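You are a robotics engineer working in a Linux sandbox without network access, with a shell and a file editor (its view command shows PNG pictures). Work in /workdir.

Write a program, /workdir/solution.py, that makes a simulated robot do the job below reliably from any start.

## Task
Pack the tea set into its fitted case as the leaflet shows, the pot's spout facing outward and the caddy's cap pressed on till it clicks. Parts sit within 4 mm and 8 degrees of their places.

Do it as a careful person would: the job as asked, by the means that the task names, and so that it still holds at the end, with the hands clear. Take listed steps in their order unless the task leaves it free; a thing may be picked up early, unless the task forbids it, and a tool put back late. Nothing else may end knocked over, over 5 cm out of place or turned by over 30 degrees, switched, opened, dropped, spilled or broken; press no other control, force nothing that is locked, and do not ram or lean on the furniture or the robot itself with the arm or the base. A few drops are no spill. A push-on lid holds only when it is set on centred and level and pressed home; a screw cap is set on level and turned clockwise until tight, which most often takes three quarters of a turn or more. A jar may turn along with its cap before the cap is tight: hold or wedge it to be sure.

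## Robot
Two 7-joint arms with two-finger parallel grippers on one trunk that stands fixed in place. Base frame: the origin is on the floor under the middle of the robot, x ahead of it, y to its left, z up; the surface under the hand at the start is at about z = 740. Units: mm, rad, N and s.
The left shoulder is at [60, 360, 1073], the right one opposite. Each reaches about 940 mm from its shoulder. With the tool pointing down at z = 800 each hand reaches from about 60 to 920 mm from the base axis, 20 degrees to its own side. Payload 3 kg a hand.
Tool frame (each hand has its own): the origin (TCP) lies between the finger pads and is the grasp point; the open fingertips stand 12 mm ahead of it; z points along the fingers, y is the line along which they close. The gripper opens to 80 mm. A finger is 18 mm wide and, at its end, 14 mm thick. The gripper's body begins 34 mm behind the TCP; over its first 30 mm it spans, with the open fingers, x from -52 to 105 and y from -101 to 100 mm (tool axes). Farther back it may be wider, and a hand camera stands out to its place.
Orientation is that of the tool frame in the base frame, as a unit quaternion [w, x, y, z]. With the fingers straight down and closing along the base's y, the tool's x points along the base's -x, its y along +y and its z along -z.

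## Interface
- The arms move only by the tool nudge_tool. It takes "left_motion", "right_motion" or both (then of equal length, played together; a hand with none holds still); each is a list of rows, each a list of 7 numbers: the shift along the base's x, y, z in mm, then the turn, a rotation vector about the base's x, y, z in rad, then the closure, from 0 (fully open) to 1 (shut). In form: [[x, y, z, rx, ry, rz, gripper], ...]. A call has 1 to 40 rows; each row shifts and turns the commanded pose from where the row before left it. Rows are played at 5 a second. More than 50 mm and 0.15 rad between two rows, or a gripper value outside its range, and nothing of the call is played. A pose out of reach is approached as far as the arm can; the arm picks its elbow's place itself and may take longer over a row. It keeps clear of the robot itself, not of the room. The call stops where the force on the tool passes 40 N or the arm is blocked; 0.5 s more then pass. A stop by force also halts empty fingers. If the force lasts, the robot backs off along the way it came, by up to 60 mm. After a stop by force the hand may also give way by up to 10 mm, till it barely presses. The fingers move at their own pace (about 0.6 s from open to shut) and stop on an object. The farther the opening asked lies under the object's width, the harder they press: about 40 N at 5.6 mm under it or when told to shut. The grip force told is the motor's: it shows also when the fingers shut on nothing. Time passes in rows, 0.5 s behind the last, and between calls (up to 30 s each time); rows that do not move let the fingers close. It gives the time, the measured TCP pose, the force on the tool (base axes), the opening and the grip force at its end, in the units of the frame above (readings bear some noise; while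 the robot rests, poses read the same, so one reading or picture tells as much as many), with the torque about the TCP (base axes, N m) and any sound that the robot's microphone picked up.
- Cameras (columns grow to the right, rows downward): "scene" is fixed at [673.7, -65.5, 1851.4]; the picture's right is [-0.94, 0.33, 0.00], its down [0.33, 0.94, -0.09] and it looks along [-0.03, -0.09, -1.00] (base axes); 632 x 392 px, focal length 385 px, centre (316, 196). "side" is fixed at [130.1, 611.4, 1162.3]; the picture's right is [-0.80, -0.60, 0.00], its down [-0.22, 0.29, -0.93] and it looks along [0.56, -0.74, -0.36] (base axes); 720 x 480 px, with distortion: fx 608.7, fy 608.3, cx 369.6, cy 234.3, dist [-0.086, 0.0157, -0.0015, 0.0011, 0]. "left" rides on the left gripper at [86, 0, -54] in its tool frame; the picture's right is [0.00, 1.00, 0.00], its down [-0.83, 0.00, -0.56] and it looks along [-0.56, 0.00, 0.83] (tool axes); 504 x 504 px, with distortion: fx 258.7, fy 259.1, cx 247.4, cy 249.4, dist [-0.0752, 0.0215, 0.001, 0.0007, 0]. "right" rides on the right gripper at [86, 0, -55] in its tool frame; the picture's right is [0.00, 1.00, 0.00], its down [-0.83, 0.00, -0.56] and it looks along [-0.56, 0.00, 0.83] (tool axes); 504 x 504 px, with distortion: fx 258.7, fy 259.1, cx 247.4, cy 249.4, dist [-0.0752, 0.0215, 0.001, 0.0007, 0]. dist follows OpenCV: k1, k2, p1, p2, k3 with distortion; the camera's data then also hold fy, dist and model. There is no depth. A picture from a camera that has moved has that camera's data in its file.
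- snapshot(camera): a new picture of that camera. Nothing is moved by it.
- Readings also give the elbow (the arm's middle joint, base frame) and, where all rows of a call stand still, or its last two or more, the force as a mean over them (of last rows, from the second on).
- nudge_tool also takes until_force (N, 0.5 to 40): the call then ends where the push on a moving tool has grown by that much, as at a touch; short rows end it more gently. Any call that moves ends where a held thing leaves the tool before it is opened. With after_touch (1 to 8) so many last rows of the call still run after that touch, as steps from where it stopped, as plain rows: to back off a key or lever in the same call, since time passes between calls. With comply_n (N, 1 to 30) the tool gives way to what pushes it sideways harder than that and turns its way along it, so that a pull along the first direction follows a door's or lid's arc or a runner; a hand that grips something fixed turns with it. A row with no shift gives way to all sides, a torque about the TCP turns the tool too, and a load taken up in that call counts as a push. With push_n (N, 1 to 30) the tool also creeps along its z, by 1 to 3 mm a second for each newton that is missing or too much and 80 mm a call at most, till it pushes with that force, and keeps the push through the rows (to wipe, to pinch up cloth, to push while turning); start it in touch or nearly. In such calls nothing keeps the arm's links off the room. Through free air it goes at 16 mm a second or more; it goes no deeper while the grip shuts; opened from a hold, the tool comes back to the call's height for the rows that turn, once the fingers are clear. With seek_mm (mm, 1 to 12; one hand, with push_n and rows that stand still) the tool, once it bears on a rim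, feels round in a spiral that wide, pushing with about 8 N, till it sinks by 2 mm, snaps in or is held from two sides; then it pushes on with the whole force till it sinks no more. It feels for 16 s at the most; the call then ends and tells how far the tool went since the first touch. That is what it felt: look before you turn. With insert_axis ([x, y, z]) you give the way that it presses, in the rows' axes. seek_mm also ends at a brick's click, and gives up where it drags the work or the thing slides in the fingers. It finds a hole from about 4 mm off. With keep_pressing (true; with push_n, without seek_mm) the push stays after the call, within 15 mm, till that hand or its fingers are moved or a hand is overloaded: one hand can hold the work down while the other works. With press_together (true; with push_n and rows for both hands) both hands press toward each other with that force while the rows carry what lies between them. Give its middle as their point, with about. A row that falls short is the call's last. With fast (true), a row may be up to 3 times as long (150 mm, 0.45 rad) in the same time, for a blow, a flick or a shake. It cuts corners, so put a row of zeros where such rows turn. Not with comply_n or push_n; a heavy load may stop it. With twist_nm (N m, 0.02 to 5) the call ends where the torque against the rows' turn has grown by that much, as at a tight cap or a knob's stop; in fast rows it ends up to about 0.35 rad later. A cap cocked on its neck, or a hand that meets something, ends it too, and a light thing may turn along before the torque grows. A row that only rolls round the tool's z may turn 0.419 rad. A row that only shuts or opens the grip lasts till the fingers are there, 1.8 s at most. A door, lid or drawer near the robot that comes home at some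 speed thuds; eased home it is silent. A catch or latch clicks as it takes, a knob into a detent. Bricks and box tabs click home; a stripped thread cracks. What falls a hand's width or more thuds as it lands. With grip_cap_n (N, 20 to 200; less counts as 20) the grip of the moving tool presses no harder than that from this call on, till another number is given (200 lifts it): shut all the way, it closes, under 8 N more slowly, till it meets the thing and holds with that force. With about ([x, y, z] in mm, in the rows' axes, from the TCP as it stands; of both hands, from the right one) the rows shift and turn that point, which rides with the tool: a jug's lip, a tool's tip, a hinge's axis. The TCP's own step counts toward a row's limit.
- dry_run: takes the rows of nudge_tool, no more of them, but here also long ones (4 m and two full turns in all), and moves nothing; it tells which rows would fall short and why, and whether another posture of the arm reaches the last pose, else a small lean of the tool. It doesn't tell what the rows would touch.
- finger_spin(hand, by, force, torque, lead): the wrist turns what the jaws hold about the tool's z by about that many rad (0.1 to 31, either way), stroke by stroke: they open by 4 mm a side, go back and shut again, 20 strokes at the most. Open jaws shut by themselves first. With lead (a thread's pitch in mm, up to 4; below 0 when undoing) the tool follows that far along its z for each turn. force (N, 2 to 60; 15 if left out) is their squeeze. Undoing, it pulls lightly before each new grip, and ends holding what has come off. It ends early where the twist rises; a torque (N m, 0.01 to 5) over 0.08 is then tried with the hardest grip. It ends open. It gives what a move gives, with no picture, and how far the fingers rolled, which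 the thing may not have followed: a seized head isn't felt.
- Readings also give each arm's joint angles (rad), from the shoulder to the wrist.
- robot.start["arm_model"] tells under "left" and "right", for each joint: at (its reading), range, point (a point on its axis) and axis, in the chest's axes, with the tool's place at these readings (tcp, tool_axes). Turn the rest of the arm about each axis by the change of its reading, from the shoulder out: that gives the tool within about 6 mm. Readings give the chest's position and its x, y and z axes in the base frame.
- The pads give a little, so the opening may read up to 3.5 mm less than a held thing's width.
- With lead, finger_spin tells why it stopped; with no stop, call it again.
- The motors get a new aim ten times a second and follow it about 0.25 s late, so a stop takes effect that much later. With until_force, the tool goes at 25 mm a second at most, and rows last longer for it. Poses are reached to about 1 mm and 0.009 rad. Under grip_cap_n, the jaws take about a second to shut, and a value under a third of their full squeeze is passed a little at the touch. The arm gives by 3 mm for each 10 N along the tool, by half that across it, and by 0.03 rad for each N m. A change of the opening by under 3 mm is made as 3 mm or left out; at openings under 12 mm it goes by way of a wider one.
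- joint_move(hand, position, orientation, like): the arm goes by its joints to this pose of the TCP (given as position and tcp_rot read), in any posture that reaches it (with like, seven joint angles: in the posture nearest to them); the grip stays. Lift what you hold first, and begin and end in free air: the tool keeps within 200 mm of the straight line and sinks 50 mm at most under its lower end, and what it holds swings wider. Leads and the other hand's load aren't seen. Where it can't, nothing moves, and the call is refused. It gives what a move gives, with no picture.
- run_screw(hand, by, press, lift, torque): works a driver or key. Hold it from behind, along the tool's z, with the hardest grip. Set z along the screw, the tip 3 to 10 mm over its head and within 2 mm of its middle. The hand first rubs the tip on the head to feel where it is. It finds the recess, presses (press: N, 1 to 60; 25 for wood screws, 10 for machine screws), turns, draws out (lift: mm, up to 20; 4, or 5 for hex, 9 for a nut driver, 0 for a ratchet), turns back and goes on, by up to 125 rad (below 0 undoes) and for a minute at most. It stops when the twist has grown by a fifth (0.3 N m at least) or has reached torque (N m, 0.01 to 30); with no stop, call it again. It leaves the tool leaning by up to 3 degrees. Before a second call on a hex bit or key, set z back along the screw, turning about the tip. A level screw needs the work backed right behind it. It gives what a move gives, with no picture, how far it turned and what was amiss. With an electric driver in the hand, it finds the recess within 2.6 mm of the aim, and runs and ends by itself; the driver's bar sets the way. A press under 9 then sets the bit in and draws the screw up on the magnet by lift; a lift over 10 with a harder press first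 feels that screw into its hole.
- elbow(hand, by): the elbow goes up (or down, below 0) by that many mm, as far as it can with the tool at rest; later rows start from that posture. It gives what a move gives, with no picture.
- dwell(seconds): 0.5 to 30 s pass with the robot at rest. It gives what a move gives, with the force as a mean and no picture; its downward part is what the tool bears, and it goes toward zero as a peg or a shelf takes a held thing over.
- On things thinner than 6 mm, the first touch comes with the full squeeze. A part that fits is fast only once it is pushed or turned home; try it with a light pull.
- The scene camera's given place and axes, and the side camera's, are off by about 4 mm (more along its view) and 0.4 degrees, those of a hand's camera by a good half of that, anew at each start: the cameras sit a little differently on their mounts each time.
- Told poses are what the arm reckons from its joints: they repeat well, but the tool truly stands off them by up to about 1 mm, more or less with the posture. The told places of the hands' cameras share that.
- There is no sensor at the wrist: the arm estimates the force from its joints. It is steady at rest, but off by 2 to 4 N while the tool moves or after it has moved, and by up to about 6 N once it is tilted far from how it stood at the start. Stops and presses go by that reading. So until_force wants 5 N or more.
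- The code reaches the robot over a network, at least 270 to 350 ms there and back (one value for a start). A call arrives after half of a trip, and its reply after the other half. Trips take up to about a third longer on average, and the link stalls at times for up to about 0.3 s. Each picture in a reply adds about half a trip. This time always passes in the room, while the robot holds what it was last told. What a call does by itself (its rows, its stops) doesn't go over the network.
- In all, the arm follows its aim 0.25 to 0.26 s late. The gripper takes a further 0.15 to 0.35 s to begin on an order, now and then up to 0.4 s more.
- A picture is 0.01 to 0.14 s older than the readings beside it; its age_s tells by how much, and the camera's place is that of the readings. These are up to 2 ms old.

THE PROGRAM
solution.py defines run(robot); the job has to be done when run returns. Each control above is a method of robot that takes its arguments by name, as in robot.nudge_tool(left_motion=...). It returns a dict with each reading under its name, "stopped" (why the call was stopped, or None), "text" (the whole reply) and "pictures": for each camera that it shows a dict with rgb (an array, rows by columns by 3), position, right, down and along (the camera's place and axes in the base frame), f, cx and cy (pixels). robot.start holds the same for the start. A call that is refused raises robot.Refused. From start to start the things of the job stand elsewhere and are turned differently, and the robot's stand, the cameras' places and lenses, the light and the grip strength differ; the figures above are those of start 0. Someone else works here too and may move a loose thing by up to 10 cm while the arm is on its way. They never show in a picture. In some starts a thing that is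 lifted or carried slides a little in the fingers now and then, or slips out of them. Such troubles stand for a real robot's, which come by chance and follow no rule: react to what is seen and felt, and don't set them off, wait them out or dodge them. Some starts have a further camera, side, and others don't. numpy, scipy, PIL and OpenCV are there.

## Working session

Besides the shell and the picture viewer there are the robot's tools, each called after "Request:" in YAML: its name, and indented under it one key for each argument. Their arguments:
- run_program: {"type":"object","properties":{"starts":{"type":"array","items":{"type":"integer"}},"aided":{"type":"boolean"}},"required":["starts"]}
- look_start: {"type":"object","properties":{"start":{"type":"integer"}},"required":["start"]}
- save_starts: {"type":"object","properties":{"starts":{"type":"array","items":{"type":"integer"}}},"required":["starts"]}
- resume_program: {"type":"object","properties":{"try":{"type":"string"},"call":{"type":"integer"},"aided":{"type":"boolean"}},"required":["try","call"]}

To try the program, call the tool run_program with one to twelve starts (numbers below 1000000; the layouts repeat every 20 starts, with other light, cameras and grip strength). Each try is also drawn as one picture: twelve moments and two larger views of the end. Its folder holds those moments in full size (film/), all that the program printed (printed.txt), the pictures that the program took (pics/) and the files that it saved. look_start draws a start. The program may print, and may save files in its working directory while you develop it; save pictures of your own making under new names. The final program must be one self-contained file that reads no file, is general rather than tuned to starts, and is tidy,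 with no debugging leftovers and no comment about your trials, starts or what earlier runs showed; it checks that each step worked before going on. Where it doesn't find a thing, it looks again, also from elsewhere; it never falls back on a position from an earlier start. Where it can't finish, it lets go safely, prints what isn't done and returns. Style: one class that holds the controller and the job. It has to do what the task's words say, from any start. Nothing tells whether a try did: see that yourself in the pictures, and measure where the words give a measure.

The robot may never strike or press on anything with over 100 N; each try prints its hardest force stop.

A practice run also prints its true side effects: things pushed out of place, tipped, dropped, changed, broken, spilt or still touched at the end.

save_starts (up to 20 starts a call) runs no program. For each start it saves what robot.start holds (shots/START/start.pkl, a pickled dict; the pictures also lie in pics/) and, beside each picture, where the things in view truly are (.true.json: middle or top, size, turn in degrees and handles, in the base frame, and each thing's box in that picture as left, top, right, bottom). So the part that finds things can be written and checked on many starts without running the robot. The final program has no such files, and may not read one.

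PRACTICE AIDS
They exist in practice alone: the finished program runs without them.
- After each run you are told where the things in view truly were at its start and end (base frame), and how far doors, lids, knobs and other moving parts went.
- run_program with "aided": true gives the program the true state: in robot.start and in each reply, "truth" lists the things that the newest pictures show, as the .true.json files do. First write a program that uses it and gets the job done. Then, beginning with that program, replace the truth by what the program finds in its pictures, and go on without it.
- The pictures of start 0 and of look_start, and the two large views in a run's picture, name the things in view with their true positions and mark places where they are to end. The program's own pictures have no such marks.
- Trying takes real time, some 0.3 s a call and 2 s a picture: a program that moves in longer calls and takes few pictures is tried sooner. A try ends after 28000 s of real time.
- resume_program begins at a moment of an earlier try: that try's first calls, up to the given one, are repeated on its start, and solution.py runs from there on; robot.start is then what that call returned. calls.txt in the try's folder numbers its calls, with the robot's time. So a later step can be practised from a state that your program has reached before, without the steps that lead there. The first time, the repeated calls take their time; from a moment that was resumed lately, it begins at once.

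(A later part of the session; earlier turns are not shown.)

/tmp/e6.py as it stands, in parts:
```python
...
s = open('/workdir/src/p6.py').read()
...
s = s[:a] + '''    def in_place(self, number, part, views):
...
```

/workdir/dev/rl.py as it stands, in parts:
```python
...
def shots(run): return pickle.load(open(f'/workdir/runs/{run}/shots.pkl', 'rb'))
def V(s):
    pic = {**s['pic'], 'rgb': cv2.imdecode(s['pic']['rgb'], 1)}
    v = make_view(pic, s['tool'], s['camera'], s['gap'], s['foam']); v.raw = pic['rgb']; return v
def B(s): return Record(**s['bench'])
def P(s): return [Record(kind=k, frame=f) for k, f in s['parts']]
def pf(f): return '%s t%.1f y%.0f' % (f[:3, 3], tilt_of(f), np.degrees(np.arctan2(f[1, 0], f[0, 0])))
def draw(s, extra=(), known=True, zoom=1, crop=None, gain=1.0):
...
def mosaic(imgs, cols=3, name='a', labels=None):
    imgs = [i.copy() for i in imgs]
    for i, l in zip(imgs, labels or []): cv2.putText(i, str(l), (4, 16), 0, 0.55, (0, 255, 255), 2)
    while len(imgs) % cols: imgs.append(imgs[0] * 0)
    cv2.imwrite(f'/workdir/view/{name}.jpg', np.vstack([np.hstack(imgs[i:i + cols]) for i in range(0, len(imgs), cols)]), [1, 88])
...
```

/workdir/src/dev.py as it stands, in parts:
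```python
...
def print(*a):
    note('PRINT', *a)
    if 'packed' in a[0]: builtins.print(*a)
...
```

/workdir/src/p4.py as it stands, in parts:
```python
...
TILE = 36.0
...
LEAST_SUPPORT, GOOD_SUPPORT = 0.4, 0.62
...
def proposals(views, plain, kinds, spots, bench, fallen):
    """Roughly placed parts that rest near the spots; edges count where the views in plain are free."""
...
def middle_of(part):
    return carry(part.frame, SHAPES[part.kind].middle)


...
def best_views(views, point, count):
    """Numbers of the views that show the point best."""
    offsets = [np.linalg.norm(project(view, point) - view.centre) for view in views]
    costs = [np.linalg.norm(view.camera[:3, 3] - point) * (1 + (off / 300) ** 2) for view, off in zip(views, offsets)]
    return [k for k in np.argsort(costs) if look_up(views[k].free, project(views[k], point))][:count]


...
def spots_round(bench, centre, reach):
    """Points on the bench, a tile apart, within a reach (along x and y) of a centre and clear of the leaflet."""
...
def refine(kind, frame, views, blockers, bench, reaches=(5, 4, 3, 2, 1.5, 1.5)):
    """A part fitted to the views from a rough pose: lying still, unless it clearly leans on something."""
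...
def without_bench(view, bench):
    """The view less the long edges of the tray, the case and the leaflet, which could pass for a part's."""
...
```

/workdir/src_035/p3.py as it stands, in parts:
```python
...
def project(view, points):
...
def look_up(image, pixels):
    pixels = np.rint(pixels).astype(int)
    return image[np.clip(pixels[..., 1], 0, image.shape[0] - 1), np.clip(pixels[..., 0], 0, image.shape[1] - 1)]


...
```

```bash
cd /workdir; sed -n '144,283p;312,375p' src/p4.py
```

```text
    return (255 * np.where(view.free, edges + [likeness(tints, paint) for paint in PAINTS], 0.3)).astype(np.uint8)


def match_templates(view, maps, kind, frames, steps):
    """Scores of a kind of part in one view, for each of the frames shifted by each of the steps."""
    eyes = np.einsum('ni,nij->nj', view.camera[:3, 3] - frames[:, :3, 3], frames[:, :3, :3]) - SHAPES[kind].middle
    points, tangents, paints = map(np.array, zip(*[template(kind, tuple(direction))
                                                   for direction in np.rint(5 * unit(eyes)).astype(int).tolist()]))
    points, tangents = (vectors @ frames[:, :3, :3].transpose(0, 2, 1) for vectors in (points, tangents))
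    points += frames[:, None, :3, 3]
    pixels = project(view, points)
    along = project(view, points[:, :40] + tangents) - pixels[:, :40]
    directions = np.rint(np.arctan2(along[..., 0], -along[..., 1]) / np.pi * EDGE_DIRECTIONS).astype(int)
    layers = np.hstack([directions % EDGE_DIRECTIONS, EDGE_DIRECTIONS + paints])
    middle = points.mean((0, 1))
    shifts = np.rint(project(view, middle + steps) - project(view, middle)).astype(int) @ [1, maps.shape[2]]
    pixels = np.rint(pixels).astype(int)
    places = np.ravel_multi_index((layers, pixels[..., 1], pixels[..., 0]), maps.shape, mode='clip')
    values = maps.take(places[..., None] + shifts, mode='clip')
    return values[:, :40].mean(1) / 255 * (0.2 + 0.8 * values[:, 40:].mean(1) / 255)


def proposals(views, plain, kinds, spots, bench, fallen):
    """Roughly placed parts that rest near the spots; edges count where the views in plain are free."""
    maps = [evidence(view, other.free) for view, other in zip(views, plain)]
    pixels = [project(view, spots + 15 * Z) for view in views]
    chosen = [best_views(views, spot + 15 * Z, 3) for spot in spots]
    grid = np.array(list(product(*[np.arange(1.5 - TILE / 2, TILE / 2, 3)] * 2, [0])))

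    def peaks(layers, blur, window):
        """For each view, the strongest patch of the layers near each spot."""
        return np.array([look_up(cv2.dilate(cv2.blur(each[layers].max(0), (blur, blur)), np.ones((window, window))), at)
                         for each, at in zip(maps, pixels)]) / 255

    busy = peaks(slice(EDGE_DIRECTIONS), 31, 31)
    for kind in kinds:
        paints = set(SHAPES[kind].paints) - {'shade'}
        coloured = peaks([EDGE_DIRECTIONS + list(PAINTS).index(paint) for paint in paints], 9, 55)
        for number, (spot, seeing) in enumerate(zip(spots, chosen)):
            if seeing and busy[seeing, number].mean() > 0.3 and coloured[seeing, number].mean() > 0.45:
                steps = grid + (ground(bench, spot + grid) - spot[2])[:, None] * Z
                for group in likely_poses(kind, fallen):
                    frames = pose(spot) @ group
                    scores = np.mean([match_templates(views[k], maps[k], kind, frames, steps) for k in seeing], 0)
                    frame, step = np.unravel_index(np.argmax(scores), scores.shape)
                    yield Record(kind=kind, frame=pose(steps[step]) @ frames[frame], score=scores[frame, step])


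def middle_of(part):
    return carry(part.frame, SHAPES[part.kind].middle)


def tilt_of(frame):
    return angle_between(frame[:3, 2], Z)


def best_views(views, point, count):
    """Numbers of the views that show the point best."""
    offsets = [np.linalg.norm(project(view, point) - view.centre) for view in views]
    costs = [np.linalg.norm(view.camera[:3, 3] - point) * (1 + (off / 300) ** 2) for view, off in zip(views, offsets)]
    return [k for k in np.argsort(costs) if look_up(views[k].free, project(views[k], point))][:count]


def floor(bench, points):
    """Height of the table or the tray under the points."""
    return bench.tray[2, 3] - TRAY_THICKNESS * (depth_in(TRAY_OUTLINE, carry(inverse(bench.tray), points)) < 0)


def depth_in_case(bench, points):
    return depth_in(CASE_OUTLINE, carry(inverse(bench.case), points))


def ground(bench, points):
    """Height of the table, the tray or the case under the points."""
    return np.where(depth_in_case(bench, points) > 0, bench.case[2, 3], floor(bench, points))


def spots_round(bench, centre, reach):
    """Points on the bench, a tile apart, within a reach (along x and y) of a centre and clear of the leaflet."""
    lines = [middle + np.arange(-half, half + 1, TILE) for middle, half in zip(centre, reach)]
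    spots = np.array(list(product(*lines, [0])))
    spots[:, 2] = ground(bench, spots)
    on_leaflet = carry(inverse(bench.leaflet), spots)
    return spots[(on_leaflet[:, 2] > 10) | (np.abs(on_leaflet[:, 1]) > LEAFLET_OUTLINE[0, 1] + 20)]


def tipped_to(frame, tilt, centre):
    """The frame turned the shortest way about its point centre till its z stands at the tilt."""
    rotation = turn(unit(np.cross(frame[:3, 2], Z)), tilt_of(frame) - tilt) @ frame[:3, :3]
    return pose(carry(frame, centre) - rotation @ centre, rotation)


def nearest_rest(kind, tilt):
    return min(np.abs(KINDS[kind].rests), key=lambda rest: abs(rest - tilt))


def rested(kind, frame, bench):
    """The nearest pose in which the part lies still on a level surface."""
    shape = SHAPES[kind]
    frame = tipped_to(frame, nearest_rest(kind, tilt_of(frame)), shape.middle)
    corners = carry(frame, shape.corners)
    return pose(Z * (ground(bench, carry(frame, [shape.middle]))[0] - corners[:, 2].min())) @ frame


def refine(kind, frame, views, blockers, bench, reaches=(5, 4, 3, 2, 1.5, 1.5)):
    """A part fitted to the views from a rough pose: lying still, unless it clearly leans on something."""
    shape = SHAPES[kind]
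    still = fit(shape, rested(kind, frame, bench), views, (10, 10, 0.6, 0.1, 0.1, 15), reaches, blockers)
    leaning = fit(shape, frame, views, (10, 10, 5, 10, 10, 15), reaches, blockers)
    corners = carry(leaning, shape.corners)
    afloat = abs(np.min(corners[:, 2] - ground(bench, corners))) > 4 and depth_in_case(bench, corners).max() < 0
    fits = [Record(kind=kind, frame=each, still=each is still, support=support(shape, each, views, blockers, odds))
            for each, odds in ((still, 1.0), (leaning, 0.7 if afloat else 0.9))]
    return max(fits, key=lambda part: part.support.score)


def lookalikes(kind, frame):
    """The pose itself and the turned or upended ones in which the part looks much the same."""
    centre = pose(SHAPES[kind].middle * Z)
    return [frame @ centre @ pose(rotation=turn(Z, yaw) @ turn(X, roll)) @ inverse(centre)
            for yaw, roll in [(0, 0), *KINDS[kind].lookalikes]]


def polish(part, views, blockers, bench):
    """The best fit near a part's pose; several views also decide between the poses that look alike."""
    def best(frames):
        fits = [refine(part.kind, frame, views, blockers, bench, (4, 3, 2, 1.5)) for frame in frames]
        return max(fits + [part], key=lambda each: each.support.score * (1 + 0.06 * each.frame[2, 2]))

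    spread = np.r_[4, 4, 2, np.full(3, 4 / SHAPES[part.kind].radius)]
    jolts = np.random.default_rng(0).normal(0, spread, (3, 5, 6))
    for stage in range(4):
        if stage % 3 == 0 and len(views) > 1:
            part = best(lookalikes(part.kind, part.frame))
        if stage % 3 == 0 and part.kind in BARS:
            part = best([part.frame @ pose(shift * X) for shift in (-24, -16, -8, 8, 16, 24)])
        if part.support.score > GOOD_SUPPORT or stage == 3:
            return part
        part = best([twisted(part.frame, jolt) for jolt in jolts[stage]])

    shape = SHAPES[part.kind]
    points = carry(part.frame, shape.skin[::len(shape.skin) // 60])
    for other in others:
        if np.linalg.norm(middle_of(other) - middle_of(part)) < shape.radius + SHAPES[other.kind].radius:
            gaps = SHAPES[other.kind].tree.query(carry(inverse(other.frame), points), distance_upper_bound=6)[0]
            if np.mean(gaps < 6) > 0.25:
                return True
    return False


def without_bench(view, bench):
    """The view less the long edges of the tray, the case and the leaflet, which could pass for a part's."""
    free = view.free.copy()
    for frame, border, z in [(bench.tray, TRAY_OUTLINE, 0), (bench.tray, TRAY_OUTLINE, -TRAY_THICKNESS),
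                             (bench.case, CASE_OUTLINE, 0), (bench.case, CASE_OUTLINE, -CASE_HEIGHT),
                             (bench.case, FOAM_OUTLINE, 0), (bench.leaflet, LEAFLET_OUTLINE, 0)]:
        corners = carry(frame, np.c_[border, np.full(len(border), z)])
        points = subdivide(corners, np.roll(corners, -1, 0), 10.0)[0]
        cv2.polylines(free, [np.rint(project(view, points)).astype(np.int32)], True, 0, 3)
    return Record(**{**vars(view), 'free': free})


def search(wanted, views, spots, known, bench, fallen=False):
    """Parts of the wanted kinds (a list with one entry for each part) that lie near the spots."""
    masked = [without_bench(view, bench) for view in views]
    rough = list(proposals(views, masked, set(wanted), spots, bench, fallen))
    blockers = [(CASE, bench.case)] + [(SHAPES[part.kind], part.frame) for part in known]
    found, doubtful = [], []

    def looks_at(part):
        return [masked[k] for k in best_views(views, middle_of(part), 4)]

    def room_for(part):
        return (wanted.count(part.kind) > sum(other.kind == part.kind for other in found)
                and abs(depth_in_case(bench, [middle_of(part)])[0]) > 8 and not overlaps(part, known + found))

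    def consider(part):
        part = polish(part, looks_at(part), blockers, bench)
        if part.support.score > LEAST_SUPPORT and room_for(part):
            found.append(part)
            blockers.append((SHAPES[part.kind], part.frame))

    for kind in KINDS:
        tried = []
        for part in sorted((each for each in rough if each.kind == kind), key=lambda each: -each.score)[:300]:
            repeats = sum(np.linalg.norm(place - middle_of(part)) < 25 for place in tried)
            if part.score > 0.25 and len(tried) < 10 + 4 * wanted.count(kind) and repeats < 4 and room_for(part):
                tried.append(middle_of(part))
                part = refine(kind, part.frame, looks_at(part), blockers, bench)
                if part.support.score > GOOD_SUPPORT:
                    consider(part)
                else:
                    doubtful.append(part)
    for part in sorted(doubtful, key=lambda each: -each.support.score):
        if part.support.score > 0.25 and room_for(part):
            consider(part)
    return found
```

```bash
cd /workdir/dev; cat > f70.py <<'EOF'
from rl import *
S = shots('040_start70')
T = np.array([746, 442, 759.])
ids = [i for i, s in enumerate(S) if s['bench'] and s['t'] < 91 and look_up(V(s).free, project(V(s), T))]
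print([(i, round(S[i]['t']), S[i]['hand']) for i in ids])
if __name__ == '__main__':
    mosaic([draw(S[i], known=False, zoom=3, crop=(T, 55)) for i in ids[:4]] + [cv2.resize(draw(S[i], known=False), (330, 330)) for i in ids[:4]], 4, 'a', ids[:4])
    views = [V(s) for s in S if s['t'] < 91][-12:]
    bench = B(S[30]); known = P(S[21]) if S[21]['parts'] else P(S[22])
    print(len(known), bench.tray[:3, 3], LEAST_SUPPORT, GOOD_SUPPORT, TILE)
    spots = spots_round(bench, bench.tray[:2, 3] - (35, 0), (306, 612))
    masked = [without_bench(v, bench) for v in views]
    R = sorted(proposals(views, masked, {'infuser'}, spots, bench, False), key=lambda p: -p.score)
    for k, p in enumerate(R):
        d = np.linalg.norm(middle_of(p) - T)
        if k < 6 or d < 30:
            q = refine('infuser', p.frame, [masked[k] for k in best_views(views, middle_of(p), 4)], [], bench)
            print(k, 'd%.0f' % d, pf(p.frame), '%.2f' % p.score, '->', pf(q.frame), 'e%(edges).2f c%(colour).2f s%(score).2f' % vars(q.support))
EOF
python3 f70.py
```

```text
[(23, 73, 'left'), (24, 76, 'left'), (25, 80, 'left'), (27, 86, 'left'), (28, 90, 'left')]
0 [579.3  49.7 749.3] 0.4 0.62 36.0
0 d168 [584.1 440.4 754.9] t20.0 y-126 0.69 -> [578.3 446.1 750.2] t0.0 y-130 e0.39 c0.87 s0.38
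1 d199 [575.8 339.2 749.3] t0.0 y0 0.68 -> [577.3 340.8 754.9] t7.2 y3 e0.40 c0.84 s0.35
2 d197 [585.3 340.  754.9] t20.0 y-83 0.67 -> [578.8 340.2 748.9] t0.0 y-79 e0.35 c0.84 s0.34
3 d174 [572.8 447.2 749.3] t0.0 y0 0.62 -> [577.6 447.9 755.4] t11.1 y-8 e0.48 c0.85 s0.43
4 d196 [587.1 332.4 754.9] t20.0 y-126 0.61 -> [579.4 337.6 748.9] t0.0 y-133 e0.32 c0.85 s0.31
5 d165 [588.2 442.6 754.9] t20.0 y-105 0.61 -> [579.2 446.6 749.8] t0.0 y-111 e0.40 c0.85 s0.39
9 d26 [789.2 430.4 756.4] t82.0 y-105 0.53 -> [791.1 429.6 756.4] t82.0 y-106 e0.37 c0.76 s0.36
21 d5 [753.2 439.6 745.9] t20.0 y-105 0.47 -> [745.5 440.7 740.7] t0.0 y-109 e0.35 c0.72 s0.34
22 d16 [761.8 438.2 778.6] t180.0 y0 0.46 -> [762.7 437.1 778.6] t180.0 y-0 e0.21 c0.81 s0.21
23 d4 [749.8 441.2 778.6] t180.0 y0 0.46 -> [751.1 439.8 779.1] t180.0 y-2 e0.36 c0.81 s0.35
25 d2 [743.8 441.2 740.3] t0.0 y0 0.46 -> [745.3 440.8 740.7] t0.0 y1 e0.35 c0.73 s0.34
28 d1 [727.9 442.8 756.4] t82.0 y85 0.46 -> [728.1 442.7 756.4] t82.0 y85 e0.61 c0.64 s0.53
53 d17 [755.5 439.4 745.9] t20.0 y106 0.34 -> [757.2 438.5 742. ] t29.6 y113 e0.28 c0.82 s0.19
60 d27 [783.2 415.1 756.4] t82.0 y-126 0.33 -> [789.6 424.5 756.6] t82.0 y-114 e0.33 c0.75 s0.33
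107 d20 [769.1 410.3 756.4] t82.0 y-147 0.28 -> [776.3 417.  752.9] t70.4 y-133 e0.28 c0.75 s0.25
119 d25 [762.2 483.1 756.4] t82.0 y-20 0.26 -> [759.3 481.  756.5] t82.0 y-18 e0.17 c0.41 s0.10
125 d16 [761.8 438.2 740.3] t0.0 y0 0.26 -> [759.8 439.1 734.6] t14.1 y3 e0.23 c0.73 s0.15
174 d24 [724.1 431.8 745.9] t20.0 y-169 0.24 -> [727.1 437.  743.4] t15.5 y-163 e0.18 c0.60 s0.14
180 d18 [744.3 427.  745.9] t20.0 y-83 0.24 -> [733.  431.3 746.9] t11.2 y-78 e0.15 c0.56 s0.10
225 d28 [768.2 483.1 756.4] t82.0 y-20 0.22 -> [773.3 478.5 744.9] t71.6 y-29 e0.20 c0.50 s0.10
263 d25 [742.1 470.2 745.9] t20.0 y-41 0.21 -> [750.9 460.2 748. ] t28.2 y-54 e0.15 c0.36 s0.07
267 d25 [722.8 450.2 740.3] t0.0 y0 0.21 -> [729.1 443.5 743. ] t14.9 y-1 e0.17 c0.57 s0.12
271 d19 [734.8 426.2 740.3] t0.0 y0 0.21 -> [729.5 425.2 745. ] t2.4 y-2 e0.16 c0.52 s0.11
337 d24 [705.8 455.6 756.4] t82.0 y64 0.19 -> [703.  456.8 756.6] t82.0 y62 e0.16 c0.49 s0.11
350 d23 [755.9 429.1 745.9] t20.0 y64 0.19 -> [758.4 440.  746.3] t26.6 y49 e0.24 c0.75 s0.21
381 d29 [756.6 461.2 745.9] t20.0 y128 0.18 -> [754.6 461.  742.3] t28.2 y124 e0.22 c0.37 s0.09
391 d23 [722.8 444.2 778.6] t180.0 y0 0.18 -> [726.2 443.3 778.6] t180.0 y10 e0.20 c0.70 s0.19
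432 d28 [716.3 426.8 745.9] t20.0 y85 0.17 -> [722.9 427.8 747.3] t10.4 y84 e0.15 c0.51 s0.10
447 d20 [758.8 426.2 778.6] t180.0 y0 0.17 -> [764.7 434.3 778.6] t180.0 y1 e0.19 c0.77 s0.19
462 d22 [761.8 426.2 778.6] t180.0 y0 0.16 -> [764.8 435.2 778.8] t180.0 y-5 e0.23 c0.77 s0.23
498 d28 [761.8 465.2 740.3] t0.0 y0 0.16 -> [762.9 466.8 740.5] t0.0 y-0 e0.12 c0.31 s0.06
509 d28 [722.8 426.2 740.3] t0.0 y0 0.15 -> [724.6 428.3 747.9] t12.9 y-0 e0.09 c0.45 s0.05
512 d25 [755.8 465.2 740.3] t0.0 y0 0.15 -> [755.8 461.  741.1] t4.6 y-3 e0.19 c0.40 s0.10
517 d28 [761.8 465.2 778.6] t180.0 y0 0.15 -> [761.  467.9 777.8] t163.1 y-11 e0.22 c0.30 s0.08
530 d25 [755.8 465.2 778.6] t180.0 y0 0.15 -> [756.3 468.7 778.3] t161.1 y1 e0.22 c0.30 s0.08
583 d22 [761.8 426.2 740.3] t0.0 y0 0.14 -> [756.3 436.4 742.9] t14.6 y9 e0.11 c0.65 s0.09
630 d28 [733.1 410.3 756.4] t82.0 y-147 0.13 -> [726.7 409.7 756.3] t82.0 y-156 e0.15 c0.38 s0.09
774 d28 [722.8 426.2 778.6] t180.0 y0 0.11 -> [725.8 427.9 778.6] t180.0 y1 e0.06 c0.56 s0.05
```

View /workdir/view/a.jpg

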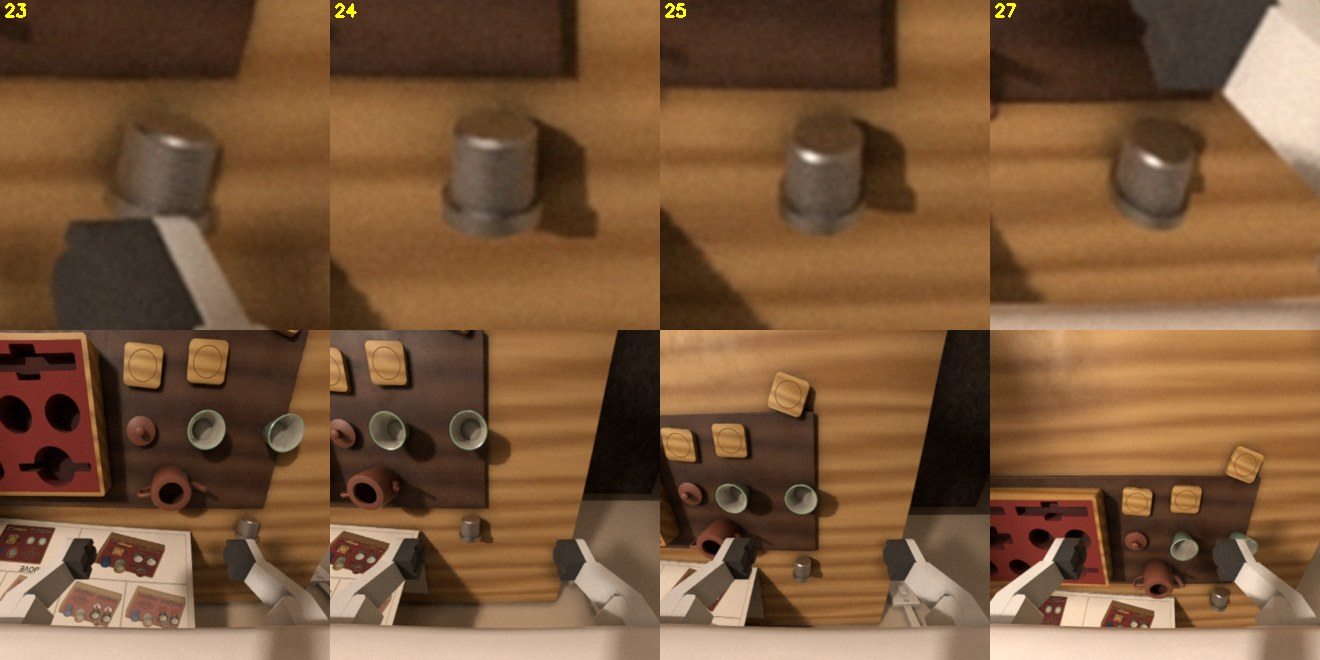

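```bash
cd /workdir && ls && wc -l src/*.py && cat build.sh && cat src/p4.py
```

```text
build.sh
dev
exp.py
final_035.py
pics
runs
shots
solution.py
src
src_010
src_024
src_027
src_035
start0
view
   100 src/dev.py
   179 src/p1.py
   150 src/p2.py
   200 src/p3.py
   370 src/p4.py
   284 src/p5.py
   717 src/p6.py
  2000 total
#!/bin/sh
# build.sh [dev [STRESS [RUN CALL]]]
cd /workdir; cat src/p[1-6].py > solution.py
if [ "$1" = dev ]; then
  cat src/dev.py >> solution.py
  echo "STOP = ${STOP:-999}; STRESS = ${2:-0}; STRESS_KINDS = '${KINDS:-caddy jug pot sieve infuser lid cap cup saucer tongs brush}'.split()" >> solution.py
  [ -n "$3" ] && python3 -c "
import pickle; print('RESUME_CALL = $4; RESUME =', repr(pickle.load(open('/workdir/runs/$3/states.pkl','rb'))[$4]))" >> solution.py
fi
python3 -c "import solution" && rm -f log.txt; wc -l solution.py
# ---------------------------------------------------------------- finding things

# Tints, less the foam's tint in the same camera: mean and spread.
PAINTS = {'foam': [(0, 0, 0), (0.14, 0.14, 0.6)], 'paper': [(-0.82, 0.02, 1.2), (0.1, 0.12, 0.4)],
          'clay': [(-0.4, -0.12, 0.1), (0.07, 0.08, 0.55)], 'green': [(-1.02, -0.05, 0.3), (0.09, 0.1, 0.8)],
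          'glaze': [(-0.84, 0.01, 0.7), (0.08, 0.08, 0.6)], 'blue': [(-1.2, 0.65, -0.3), (0.3, 0.25, 0.7)],
          'brass': [(-0.55, -0.65, 0.2), (0.12, 0.3, 0.8)], 'steel': [(-0.74, 0, 0.3), (0.1, 0.16, 0.7)],
          'bamboo': [(-0.59, -0.38, 0.65), (0.08, 0.11, 0.45)], 'cane': [(-0.52, -0.42, 0.7), (0.08, 0.12, 0.4)],
          'cleft': [(-0.33, -0.9, -0.3), (0.17, 0.25, 0.7)],
          'bristle': [(-0.66, -0.07, 0), (0.09, 0.12, 0.5)], 'shade': [(-0.7, -0.1, -0.3), (0.5, 0.5, 1.0)]}
GREEN_NOT_BAMBOO = np.array([-1, 1.55, 0])
USUAL_FOAM = np.array([0.9, -0.2, 3.85])
EDGE_DIRECTIONS = 8
TILE = 36.0
LEAN = 20
LEAST_SUPPORT, GOOD_SUPPORT = 0.4, 0.62


def tint(rgb):
    """log(red / green), log(blue / green) and log(brightness)."""
    return np.log(rgb + 4) @ np.array([[1, 0, 1 / 3], [-1, -1, 1 / 3], [0, 1, 1 / 3]], np.float32)


def likeness(tints, paint):
    mean, spread = np.array(PAINTS[paint], np.float32)
    return 1 / (1 + (np.sum(((tints - mean) / spread) ** 2, -1) / 4) ** 2)


def facing_skin(shape, eye, count):
    """Numbers of up to count surface samples that face the eye (in the shape's frame)."""
    numbers = np.flatnonzero(np.sum(unit(eye - shape.skin) * shape.normals, 1) > 0.35)
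    numbers = numbers[np.linspace(0, len(numbers) - 1, min(count, len(numbers))).astype(int)]
    return numbers[~hidden(shape, eye, shape.skin[numbers])]


def tints_of(view, shape, frame, blockers, count):
    """The tints that the view shows at surface samples of the shape, and the paints of these."""
    numbers = facing_skin(shape, carry(inverse(frame), view.camera[:3, 3]), count)
    numbers = numbers[in_sight(view, carry(frame, shape.skin[numbers]), blockers)]
    return tint(look_up(view.rgb, project(view, carry(frame, shape.skin[numbers])))) - view.foam, shape.paints[numbers]


def support(shape, frame, views, blockers=(), odds=1.0):
    """How well the views bear out a shape at a pose: shares of matching edges and colour, mm of edge seen."""
    seen, matched, colours = 1e-6, 0.0, []
    for view in views:
        numbers, weights = edges_in_sight(view, shape, frame, blockers)
        if len(numbers):
            offsets, strengths, slopes = match_edges(view, carry(frame, shape.points[numbers]),
                                                     shape.tangents[numbers] @ frame[:3, :3].T, 1.5)
            slack = 0.6 + 0.4 * np.linalg.norm(slopes, axis=1)
            matched += weights @ (sureness(strengths) * np.exp(-0.5 * (offsets / slack) ** 2))
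            seen += weights.sum()
            tints, paints = tints_of(view, shape, frame, blockers, 60)
            colours += [likeness(tints[paints == paint], paint) for paint in set(paints)]
    colour = np.concatenate(colours).mean() if colours else 0.0
    return Record(edges=matched / seen, colour=colour, seen=seen,
                  score=odds * matched / (seen + 15) * min(1, 0.15 + 1.15 * colour))


def best_plate(shape, paint, frames, views):
    """The frame at which the plate covers its paint in the views and has none of it round its border."""
    border = subdivide(shape.corners, np.roll(shape.corners, -1, 0), 20.0)[0]
    inside = shape.skin[np.random.default_rng(0).choice(len(shape.skin), 150)]
    points = np.vstack([border * 0.95, inside, border * 1.1])
    signs = np.r_[np.ones(len(border) + len(inside)), -np.ones(len(border)) * 2]
    frames = np.array(frames)
    world = points @ frames[:, :3, :3].transpose(0, 2, 1) + frames[:, None, :3, 3]
    scores = sum(look_up((likeness(tint(view.rgb) - view.foam, paint) - 0.3) * view.free, project(view, world)) @ signs
                 for view in views)
    return frames[np.argmax(scores)]


def match_case(case, views):
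    """The pose within about 100 mm and 35 degrees of the given one at which the case covers the views' foam."""
    for shifts, yaws in ((np.arange(-96, 97, 12), np.arange(-32, 33, 8)), (np.arange(-12, 13, 3), np.arange(-8, 9, 2))):
        frames = [case @ pose((x, y, 0), turn(Z, yaw)) for x, y, yaw in product(shifts, shifts, yaws)]
        case = best_plate(CASE, 'foam', frames, views)
    return case


def spot_case(view):
    """The case's rough pose, or None where the view does not show it."""
    points = np.array(list(product(np.arange(250, 1000, 5), np.arange(-600, 600, 5), [CASE_TOP])))
    foam = look_up(likeness(tint(view.rgb) - view.foam, 'foam') * view.free, project(view, points)) > 0.5
    if foam.sum() < 500:
        return None
    case = match_case(pose(np.median(points[foam], 0)), [view])
    case = align_case(fit(CASE, case, [view], (20, 20, 1, 1e-4, 1e-4, 5), (6, 6, 4, 3, 2, 2)), view)
    level = pose((*case[:2, 3], CASE_TOP), turn(Z, np.degrees(np.arctan2(case[1, 0], case[0, 0]))))
    return level if support(CASE, case, [view]).edges > 0.55 else None


def find_bench(case, views):
    """The case with the tray under it and the leaflet behind it."""
    tray = fit(TRAY, case @ pose((6.5, 0, -CASE_HEIGHT)), views, (20, 20, 0.001, 1e-4, 1e-4, 3), (10, 8, 6, 4, 2, 2),
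               [(CASE, case)])
    slope = pose(rotation=turn(Y, -LEAFLET_SLOPE)) @ pose(LEAFLET_OUTLINE[0, 0] * X)
    feet = [case @ pose((x, y, -CASE_HEIGHT - TRAY_THICKNESS), turn(Z, yaw))
            for x, y, yaw in product(range(130, 260, 10), range(-180, 181, 15), range(-12, 13, 4))]
    leaflet = best_plate(LEAFLET, 'paper', [foot @ slope for foot in feet], views)
    return Record(case=case, tray=tray, leaflet=fit(LEAFLET, leaflet, views, (10, 10, 3, 1, 1, 4), (10, 8, 6, 4, 2, 2)))


def standing(kind, rotation):
    """The pose in which a part so turned touches a level surface with its middle over the origin."""
    shape = SHAPES[kind]
    return pose([*-(rotation @ shape.middle)[:2], -(shape.corners @ rotation[2]).min()], rotation)


@cache
def likely_poses(kind, fallen):
    """Groups of poses over the origin: those in which the part rests or, if it has fallen, any at all."""
    if fallen:
        turns, lifts = Rotation.random(2400, 0).as_matrix(), np.linspace(-28, 40, 2400)
        return np.split(np.array([raised(standing(kind, each), lift) for each, lift in zip(turns, lifts)]), 6)
    symmetry, groups = KINDS[kind].symmetry, []
    for tilt in KINDS[kind].rests + ((LEAN,) if symmetry == ROUND else ()):
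        yaws = np.arange(0, 360 / (symmetry if tilt % 180 == 0 else 1), 600 / SHAPES[kind].radius)
        groups.append(np.array([standing(kind, turn(Z, yaw) @ turn(X, tilt)) for yaw in yaws]))
    return groups


@cache
def template(kind, direction):
    """Edge samples, their tangents, surface samples and their paints' numbers as seen from a direction."""
    shape = SHAPES[kind]
    eye = shape.middle + 270 * unit(np.array(direction, float))
    numbers, weights = outline(shape, eye)
    numbers = numbers[np.searchsorted(np.cumsum(weights), (np.arange(40) + 0.5) / 40 * weights.sum())]
    skin = facing_skin(shape, eye, 60)
    skin = skin[np.linspace(0, len(skin) - 1, 16).astype(int)]
    return (np.vstack([shape.points[numbers], shape.skin[skin]]), shape.tangents[numbers],
            [list(PAINTS).index(paint) for paint in shape.paints[skin]])


def evidence(view, plain):
    """Maps (0 to 255) of how well each pixel bears out an edge of each direction, and then each paint."""
    normals = ring(1, 2 * EDGE_DIRECTIONS)[:EDGE_DIRECTIONS].astype(np.float32)
    ceiling = np.where(cv2.erode(plain, np.ones((3, 3))), 1, 0.3).astype(np.float32)
    edges = [cv2.dilate(sureness(contrast(view.tensor, normal) / 1.5), np.ones((3, 3))) for normal in normals]
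    edges = [np.minimum(cv2.GaussianBlur(edge, (0, 0), 1.2), ceiling) for edge in edges]
    tints = tint(cv2.blur(view.rgb, (3, 3))) - view.foam
    return (255 * np.where(view.free, edges + [likeness(tints, paint) for paint in PAINTS], 0.3)).astype(np.uint8)


def match_templates(view, maps, kind, frames, steps):
    """Scores of a kind of part in one view, for each of the frames shifted by each of the steps."""
    eyes = np.einsum('ni,nij->nj', view.camera[:3, 3] - frames[:, :3, 3], frames[:, :3, :3]) - SHAPES[kind].middle
    points, tangents, paints = map(np.array, zip(*[template(kind, tuple(direction))
                                                   for direction in np.rint(5 * unit(eyes)).astype(int).tolist()]))
    points, tangents = (vectors @ frames[:, :3, :3].transpose(0, 2, 1) for vectors in (points, tangents))
    points += frames[:, None, :3, 3]
    pixels = project(view, points)
    along = project(view, points[:, :40] + tangents) - pixels[:, :40]
    directions = np.rint(np.arctan2(along[..., 0], -along[..., 1]) / np.pi * EDGE_DIRECTIONS).astype(int)
    layers = np.hstack([directions % EDGE_DIRECTIONS, EDGE_DIRECTIONS + paints])
    middle = points.mean((0, 1))
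    shifts = np.rint(project(view, middle + steps) - project(view, middle)).astype(int) @ [1, maps.shape[2]]
    pixels = np.rint(pixels).astype(int)
    places = np.ravel_multi_index((layers, pixels[..., 1], pixels[..., 0]), maps.shape, mode='clip')
    values = maps.take(places[..., None] + shifts, mode='clip')
    return values[:, :40].mean(1) / 255 * (0.2 + 0.8 * values[:, 40:].mean(1) / 255)


def proposals(views, plain, kinds, spots, bench, fallen):
    """Roughly placed parts that rest near the spots; edges count where the views in plain are free."""
    maps = [evidence(view, other.free) for view, other in zip(views, plain)]
    pixels = [project(view, spots + 15 * Z) for view in views]
    chosen = [best_views(views, spot + 15 * Z, 3) for spot in spots]
    grid = np.array(list(product(*[np.arange(1.5 - TILE / 2, TILE / 2, 3)] * 2, [0])))

    def peaks(layers, blur, window):
        """For each view, the strongest patch of the layers near each spot."""
        return np.array([look_up(cv2.dilate(cv2.blur(each[layers].max(0), (blur, blur)), np.ones((window, window))), at)
                         for each, at in zip(maps, pixels)]) / 255

    busy = peaks(slice(EDGE_DIRECTIONS), 31, 31)
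    for kind in kinds:
        paints = set(SHAPES[kind].paints) - {'shade'}
        coloured = peaks([EDGE_DIRECTIONS + list(PAINTS).index(paint) for paint in paints], 9, 55)
        for number, (spot, seeing) in enumerate(zip(spots, chosen)):
            if seeing and busy[seeing, number].mean() > 0.3 and coloured[seeing, number].mean() > 0.45:
                steps = grid + (ground(bench, spot + grid) - spot[2])[:, None] * Z
                for group in likely_poses(kind, fallen):
                    frames = pose(spot) @ group
                    scores = np.mean([match_templates(views[k], maps[k], kind, frames, steps) for k in seeing], 0)
                    frame, step = np.unravel_index(np.argmax(scores), scores.shape)
                    yield Record(kind=kind, frame=pose(steps[step]) @ frames[frame], score=scores[frame, step])


def middle_of(part):
    return carry(part.frame, SHAPES[part.kind].middle)


def tilt_of(frame):
    return angle_between(frame[:3, 2], Z)


def best_views(views, point, count):
    """Numbers of the views that show the point best."""
    offsets = [np.linalg.norm(project(view, point) - view.centre) for view in views]
    costs = [np.linalg.norm(view.camera[:3, 3] - point) * (1 + (off / 300) ** 2) for view, off in zip(views, offsets)]
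    return [k for k in np.argsort(costs) if look_up(views[k].free, project(views[k], point))][:count]


def floor(bench, points):
    """Height of the table or the tray under the points."""
    return bench.tray[2, 3] - TRAY_THICKNESS * (depth_in(TRAY_OUTLINE, carry(inverse(bench.tray), points)) < 0)


def depth_in_case(bench, points):
    return depth_in(CASE_OUTLINE, carry(inverse(bench.case), points))


def ground(bench, points):
    """Height of the table, the tray or the case under the points."""
    return np.where(depth_in_case(bench, points) > 0, bench.case[2, 3], floor(bench, points))


def spots_round(bench, centre, reach):
    """Points on the bench, a tile apart, within a reach (along x and y) of a centre and clear of the leaflet."""
    lines = [middle + np.arange(-half, half + 1, TILE) for middle, half in zip(centre, reach)]
    spots = np.array(list(product(*lines, [0])))
    spots[:, 2] = ground(bench, spots)
    on_leaflet = carry(inverse(bench.leaflet), spots)
    return spots[(on_leaflet[:, 2] > 10) | (np.abs(on_leaflet[:, 1]) > LEAFLET_OUTLINE[0, 1] + 20)]


def tipped_to(frame, tilt, centre):
    """The frame turned the shortest way about its point centre till its z stands at the tilt."""
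    rotation = turn(unit(np.cross(frame[:3, 2], Z)), tilt_of(frame) - tilt) @ frame[:3, :3]
    return pose(carry(frame, centre) - rotation @ centre, rotation)


def nearest_rest(kind, tilt):
    return min(np.abs(KINDS[kind].rests), key=lambda rest: abs(rest - tilt))


def rested(kind, frame, bench):
    """The nearest pose in which the part lies still on a level surface."""
    shape = SHAPES[kind]
    frame = tipped_to(frame, nearest_rest(kind, tilt_of(frame)), shape.middle)
    corners = carry(frame, shape.corners)
    return pose(Z * (ground(bench, carry(frame, [shape.middle]))[0] - corners[:, 2].min())) @ frame


def refine(kind, frame, views, blockers, bench, reaches=(5, 4, 3, 2, 1.5, 1.5)):
    """A part fitted to the views from a rough pose: lying still, unless it clearly leans on something."""
    shape = SHAPES[kind]
    still = fit(shape, rested(kind, frame, bench), views, (10, 10, 0.6, 0.1, 0.1, 15), reaches, blockers)
    leaning = fit(shape, frame, views, (10, 10, 5, 10, 10, 15), reaches, blockers)
    corners = carry(leaning, shape.corners)
    afloat = abs(np.min(corners[:, 2] - ground(bench, corners))) > 4 and depth_in_case(bench, corners).max() < 0
    fits = [Record(kind=kind, frame=each, still=each is still, support=support(shape, each, views, blockers, odds))
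            for each, odds in ((still, 1.0), (leaning, 0.7 if afloat else 0.9))]
    return max(fits, key=lambda part: part.support.score)


def lookalikes(kind, frame):
    """The pose itself and the turned or upended ones in which the part looks much the same."""
    centre = pose(SHAPES[kind].middle * Z)
    return [frame @ centre @ pose(rotation=turn(Z, yaw) @ turn(X, roll)) @ inverse(centre)
            for yaw, roll in [(0, 0), *KINDS[kind].lookalikes]]


def polish(part, views, blockers, bench):
    """The best fit near a part's pose; several views also decide between the poses that look alike."""
    def best(frames):
        fits = [refine(part.kind, frame, views, blockers, bench, (4, 3, 2, 1.5)) for frame in frames]
        return max(fits + [part], key=lambda each: each.support.score * (1 + 0.06 * each.frame[2, 2]))

    spread = np.r_[4, 4, 2, np.full(3, 4 / SHAPES[part.kind].radius)]
    jolts = np.random.default_rng(0).normal(0, spread, (3, 5, 6))
    for stage in range(4):
        if stage % 3 == 0 and len(views) > 1:
            part = best(lookalikes(part.kind, part.frame))
        if stage % 3 == 0 and part.kind in BARS:
            part = best([part.frame @ pose(shift * X) for shift in (-24, -16, -8, 8, 16, 24)])
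        if part.support.score > GOOD_SUPPORT or stage == 3:
            return part
        part = best([twisted(part.frame, jolt) for jolt in jolts[stage]])


def fit_at_goal(kind, goal, views, blockers):
    """The support and the pose of a part that sits at a goal, is turned there, or has caught on the rim."""
    def fitted(start, spread, odds):
        frame = fit(SHAPES[kind], start, views, spread, (5, 4, 3, 2, 1.5, 1.5), blockers)
        return support(SHAPES[kind], frame, views, blockers, odds), frame

    turned = [each for each in lookalikes(kind, goal)[1:] if tilt_of(each) < 90]
    fits = [fitted(goal, (2, 2, 2, 2, 2, 4), 1.0)] + [fitted(each, (2, 2, 2, 2, 2, 4), 0.92) for each in turned]
    if max(seen.edges for seen, _ in fits) < 0.72:
        for side, rise in product(np.c_[ring(1, 8), np.zeros(8)], (0, 6, 12)):
            tilt = np.degrees(np.arctan2(rise, (SHAPES[kind].corners @ side).max()))
            start = goal @ pose(rise * Z + (3 * side if rise == 0 else 0), turn(np.cross(side, Z), tilt))
            fits.append(fitted(start, (5, 5, 4, 8, 8, 6), 0.85))
    return max(fits, key=lambda each: each[0].score)


def lip_turn(view, jug):
    """By how many degrees a jug is turned from a pose, going by the green that shows from above round its sieve."""
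    angles, radii = np.radians(np.arange(-45, 46)), JUG_LIP[0] + np.linspace(-2, 2, 9)[:, None]
    spots = np.stack(np.broadcast_arrays(radii * np.cos(angles), radii * np.sin(angles), JUG_LIP[2]), -1)
    tints = tint(sample(view.rgb, project(view, carry(jug, spots)))) - view.foam
    green = np.maximum(tints @ GREEN_NOT_BAMBOO - 0.4, 0).sum(0)
    return np.degrees(green @ angles / (green.sum() + 0.2))


def overlaps(part, others):
    """Whether much of the part's surface touches or enters one of the others."""
    shape = SHAPES[part.kind]
    points = carry(part.frame, shape.skin[::len(shape.skin) // 60])
    for other in others:
        if np.linalg.norm(middle_of(other) - middle_of(part)) < shape.radius + SHAPES[other.kind].radius:
            gaps = SHAPES[other.kind].tree.query(carry(inverse(other.frame), points), distance_upper_bound=6)[0]
            if np.mean(gaps < 6) > 0.25:
                return True
    return False


def without_bench(view, bench):
    """The view less the long edges of the tray, the case and the leaflet, which could pass for a part's."""
    free = view.free.copy()
    for frame, border, z in [(bench.tray, TRAY_OUTLINE, 0), (bench.tray, TRAY_OUTLINE, -TRAY_THICKNESS),
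                             (bench.case, CASE_OUTLINE, 0), (bench.case, CASE_OUTLINE, -CASE_HEIGHT),
                             (bench.case, FOAM_OUTLINE, 0), (bench.leaflet, LEAFLET_OUTLINE, 0)]:
        corners = carry(frame, np.c_[border, np.full(len(border), z)])
        points = subdivide(corners, np.roll(corners, -1, 0), 10.0)[0]
        cv2.polylines(free, [np.rint(project(view, points)).astype(np.int32)], True, 0, 3)
    return Record(**{**vars(view), 'free': free})


def search(wanted, views, spots, known, bench, fallen=False):
    """Parts of the wanted kinds (a list with one entry for each part) that lie near the spots."""
    masked = [without_bench(view, bench) for view in views]
    rough = list(proposals(views, masked, set(wanted), spots, bench, fallen))
    blockers = [(CASE, bench.case)] + [(SHAPES[part.kind], part.frame) for part in known]
    found, doubtful = [], []

    def looks_at(part):
        return [masked[k] for k in best_views(views, middle_of(part), 4)]

    def room_for(part):
        return (wanted.count(part.kind) > sum(other.kind == part.kind for other in found)
                and abs(depth_in_case(bench, [middle_of(part)])[0]) > 8 and not overlaps(part, known + found))

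    def consider(part):
        part = polish(part, looks_at(part), blockers, bench)
        if part.support.score > LEAST_SUPPORT and room_for(part):
            found.append(part)
            blockers.append((SHAPES[part.kind], part.frame))

    for kind in KINDS:
        tried = []
        for part in sorted((each for each in rough if each.kind == kind), key=lambda each: -each.score)[:300]:
            repeats = sum(np.linalg.norm(place - middle_of(part)) < 25 for place in tried)
            if part.score > 0.25 and len(tried) < 10 + 4 * wanted.count(kind) and repeats < 4 and room_for(part):
                tried.append(middle_of(part))
                part = refine(kind, part.frame, looks_at(part), blockers, bench)
                if part.support.score > GOOD_SUPPORT:
                    consider(part)
                else:
                    doubtful.append(part)
    for part in sorted(doubtful, key=lambda each: -each.support.score):
        if part.support.score > 0.25 and room_for(part):
            consider(part)
    return found
```

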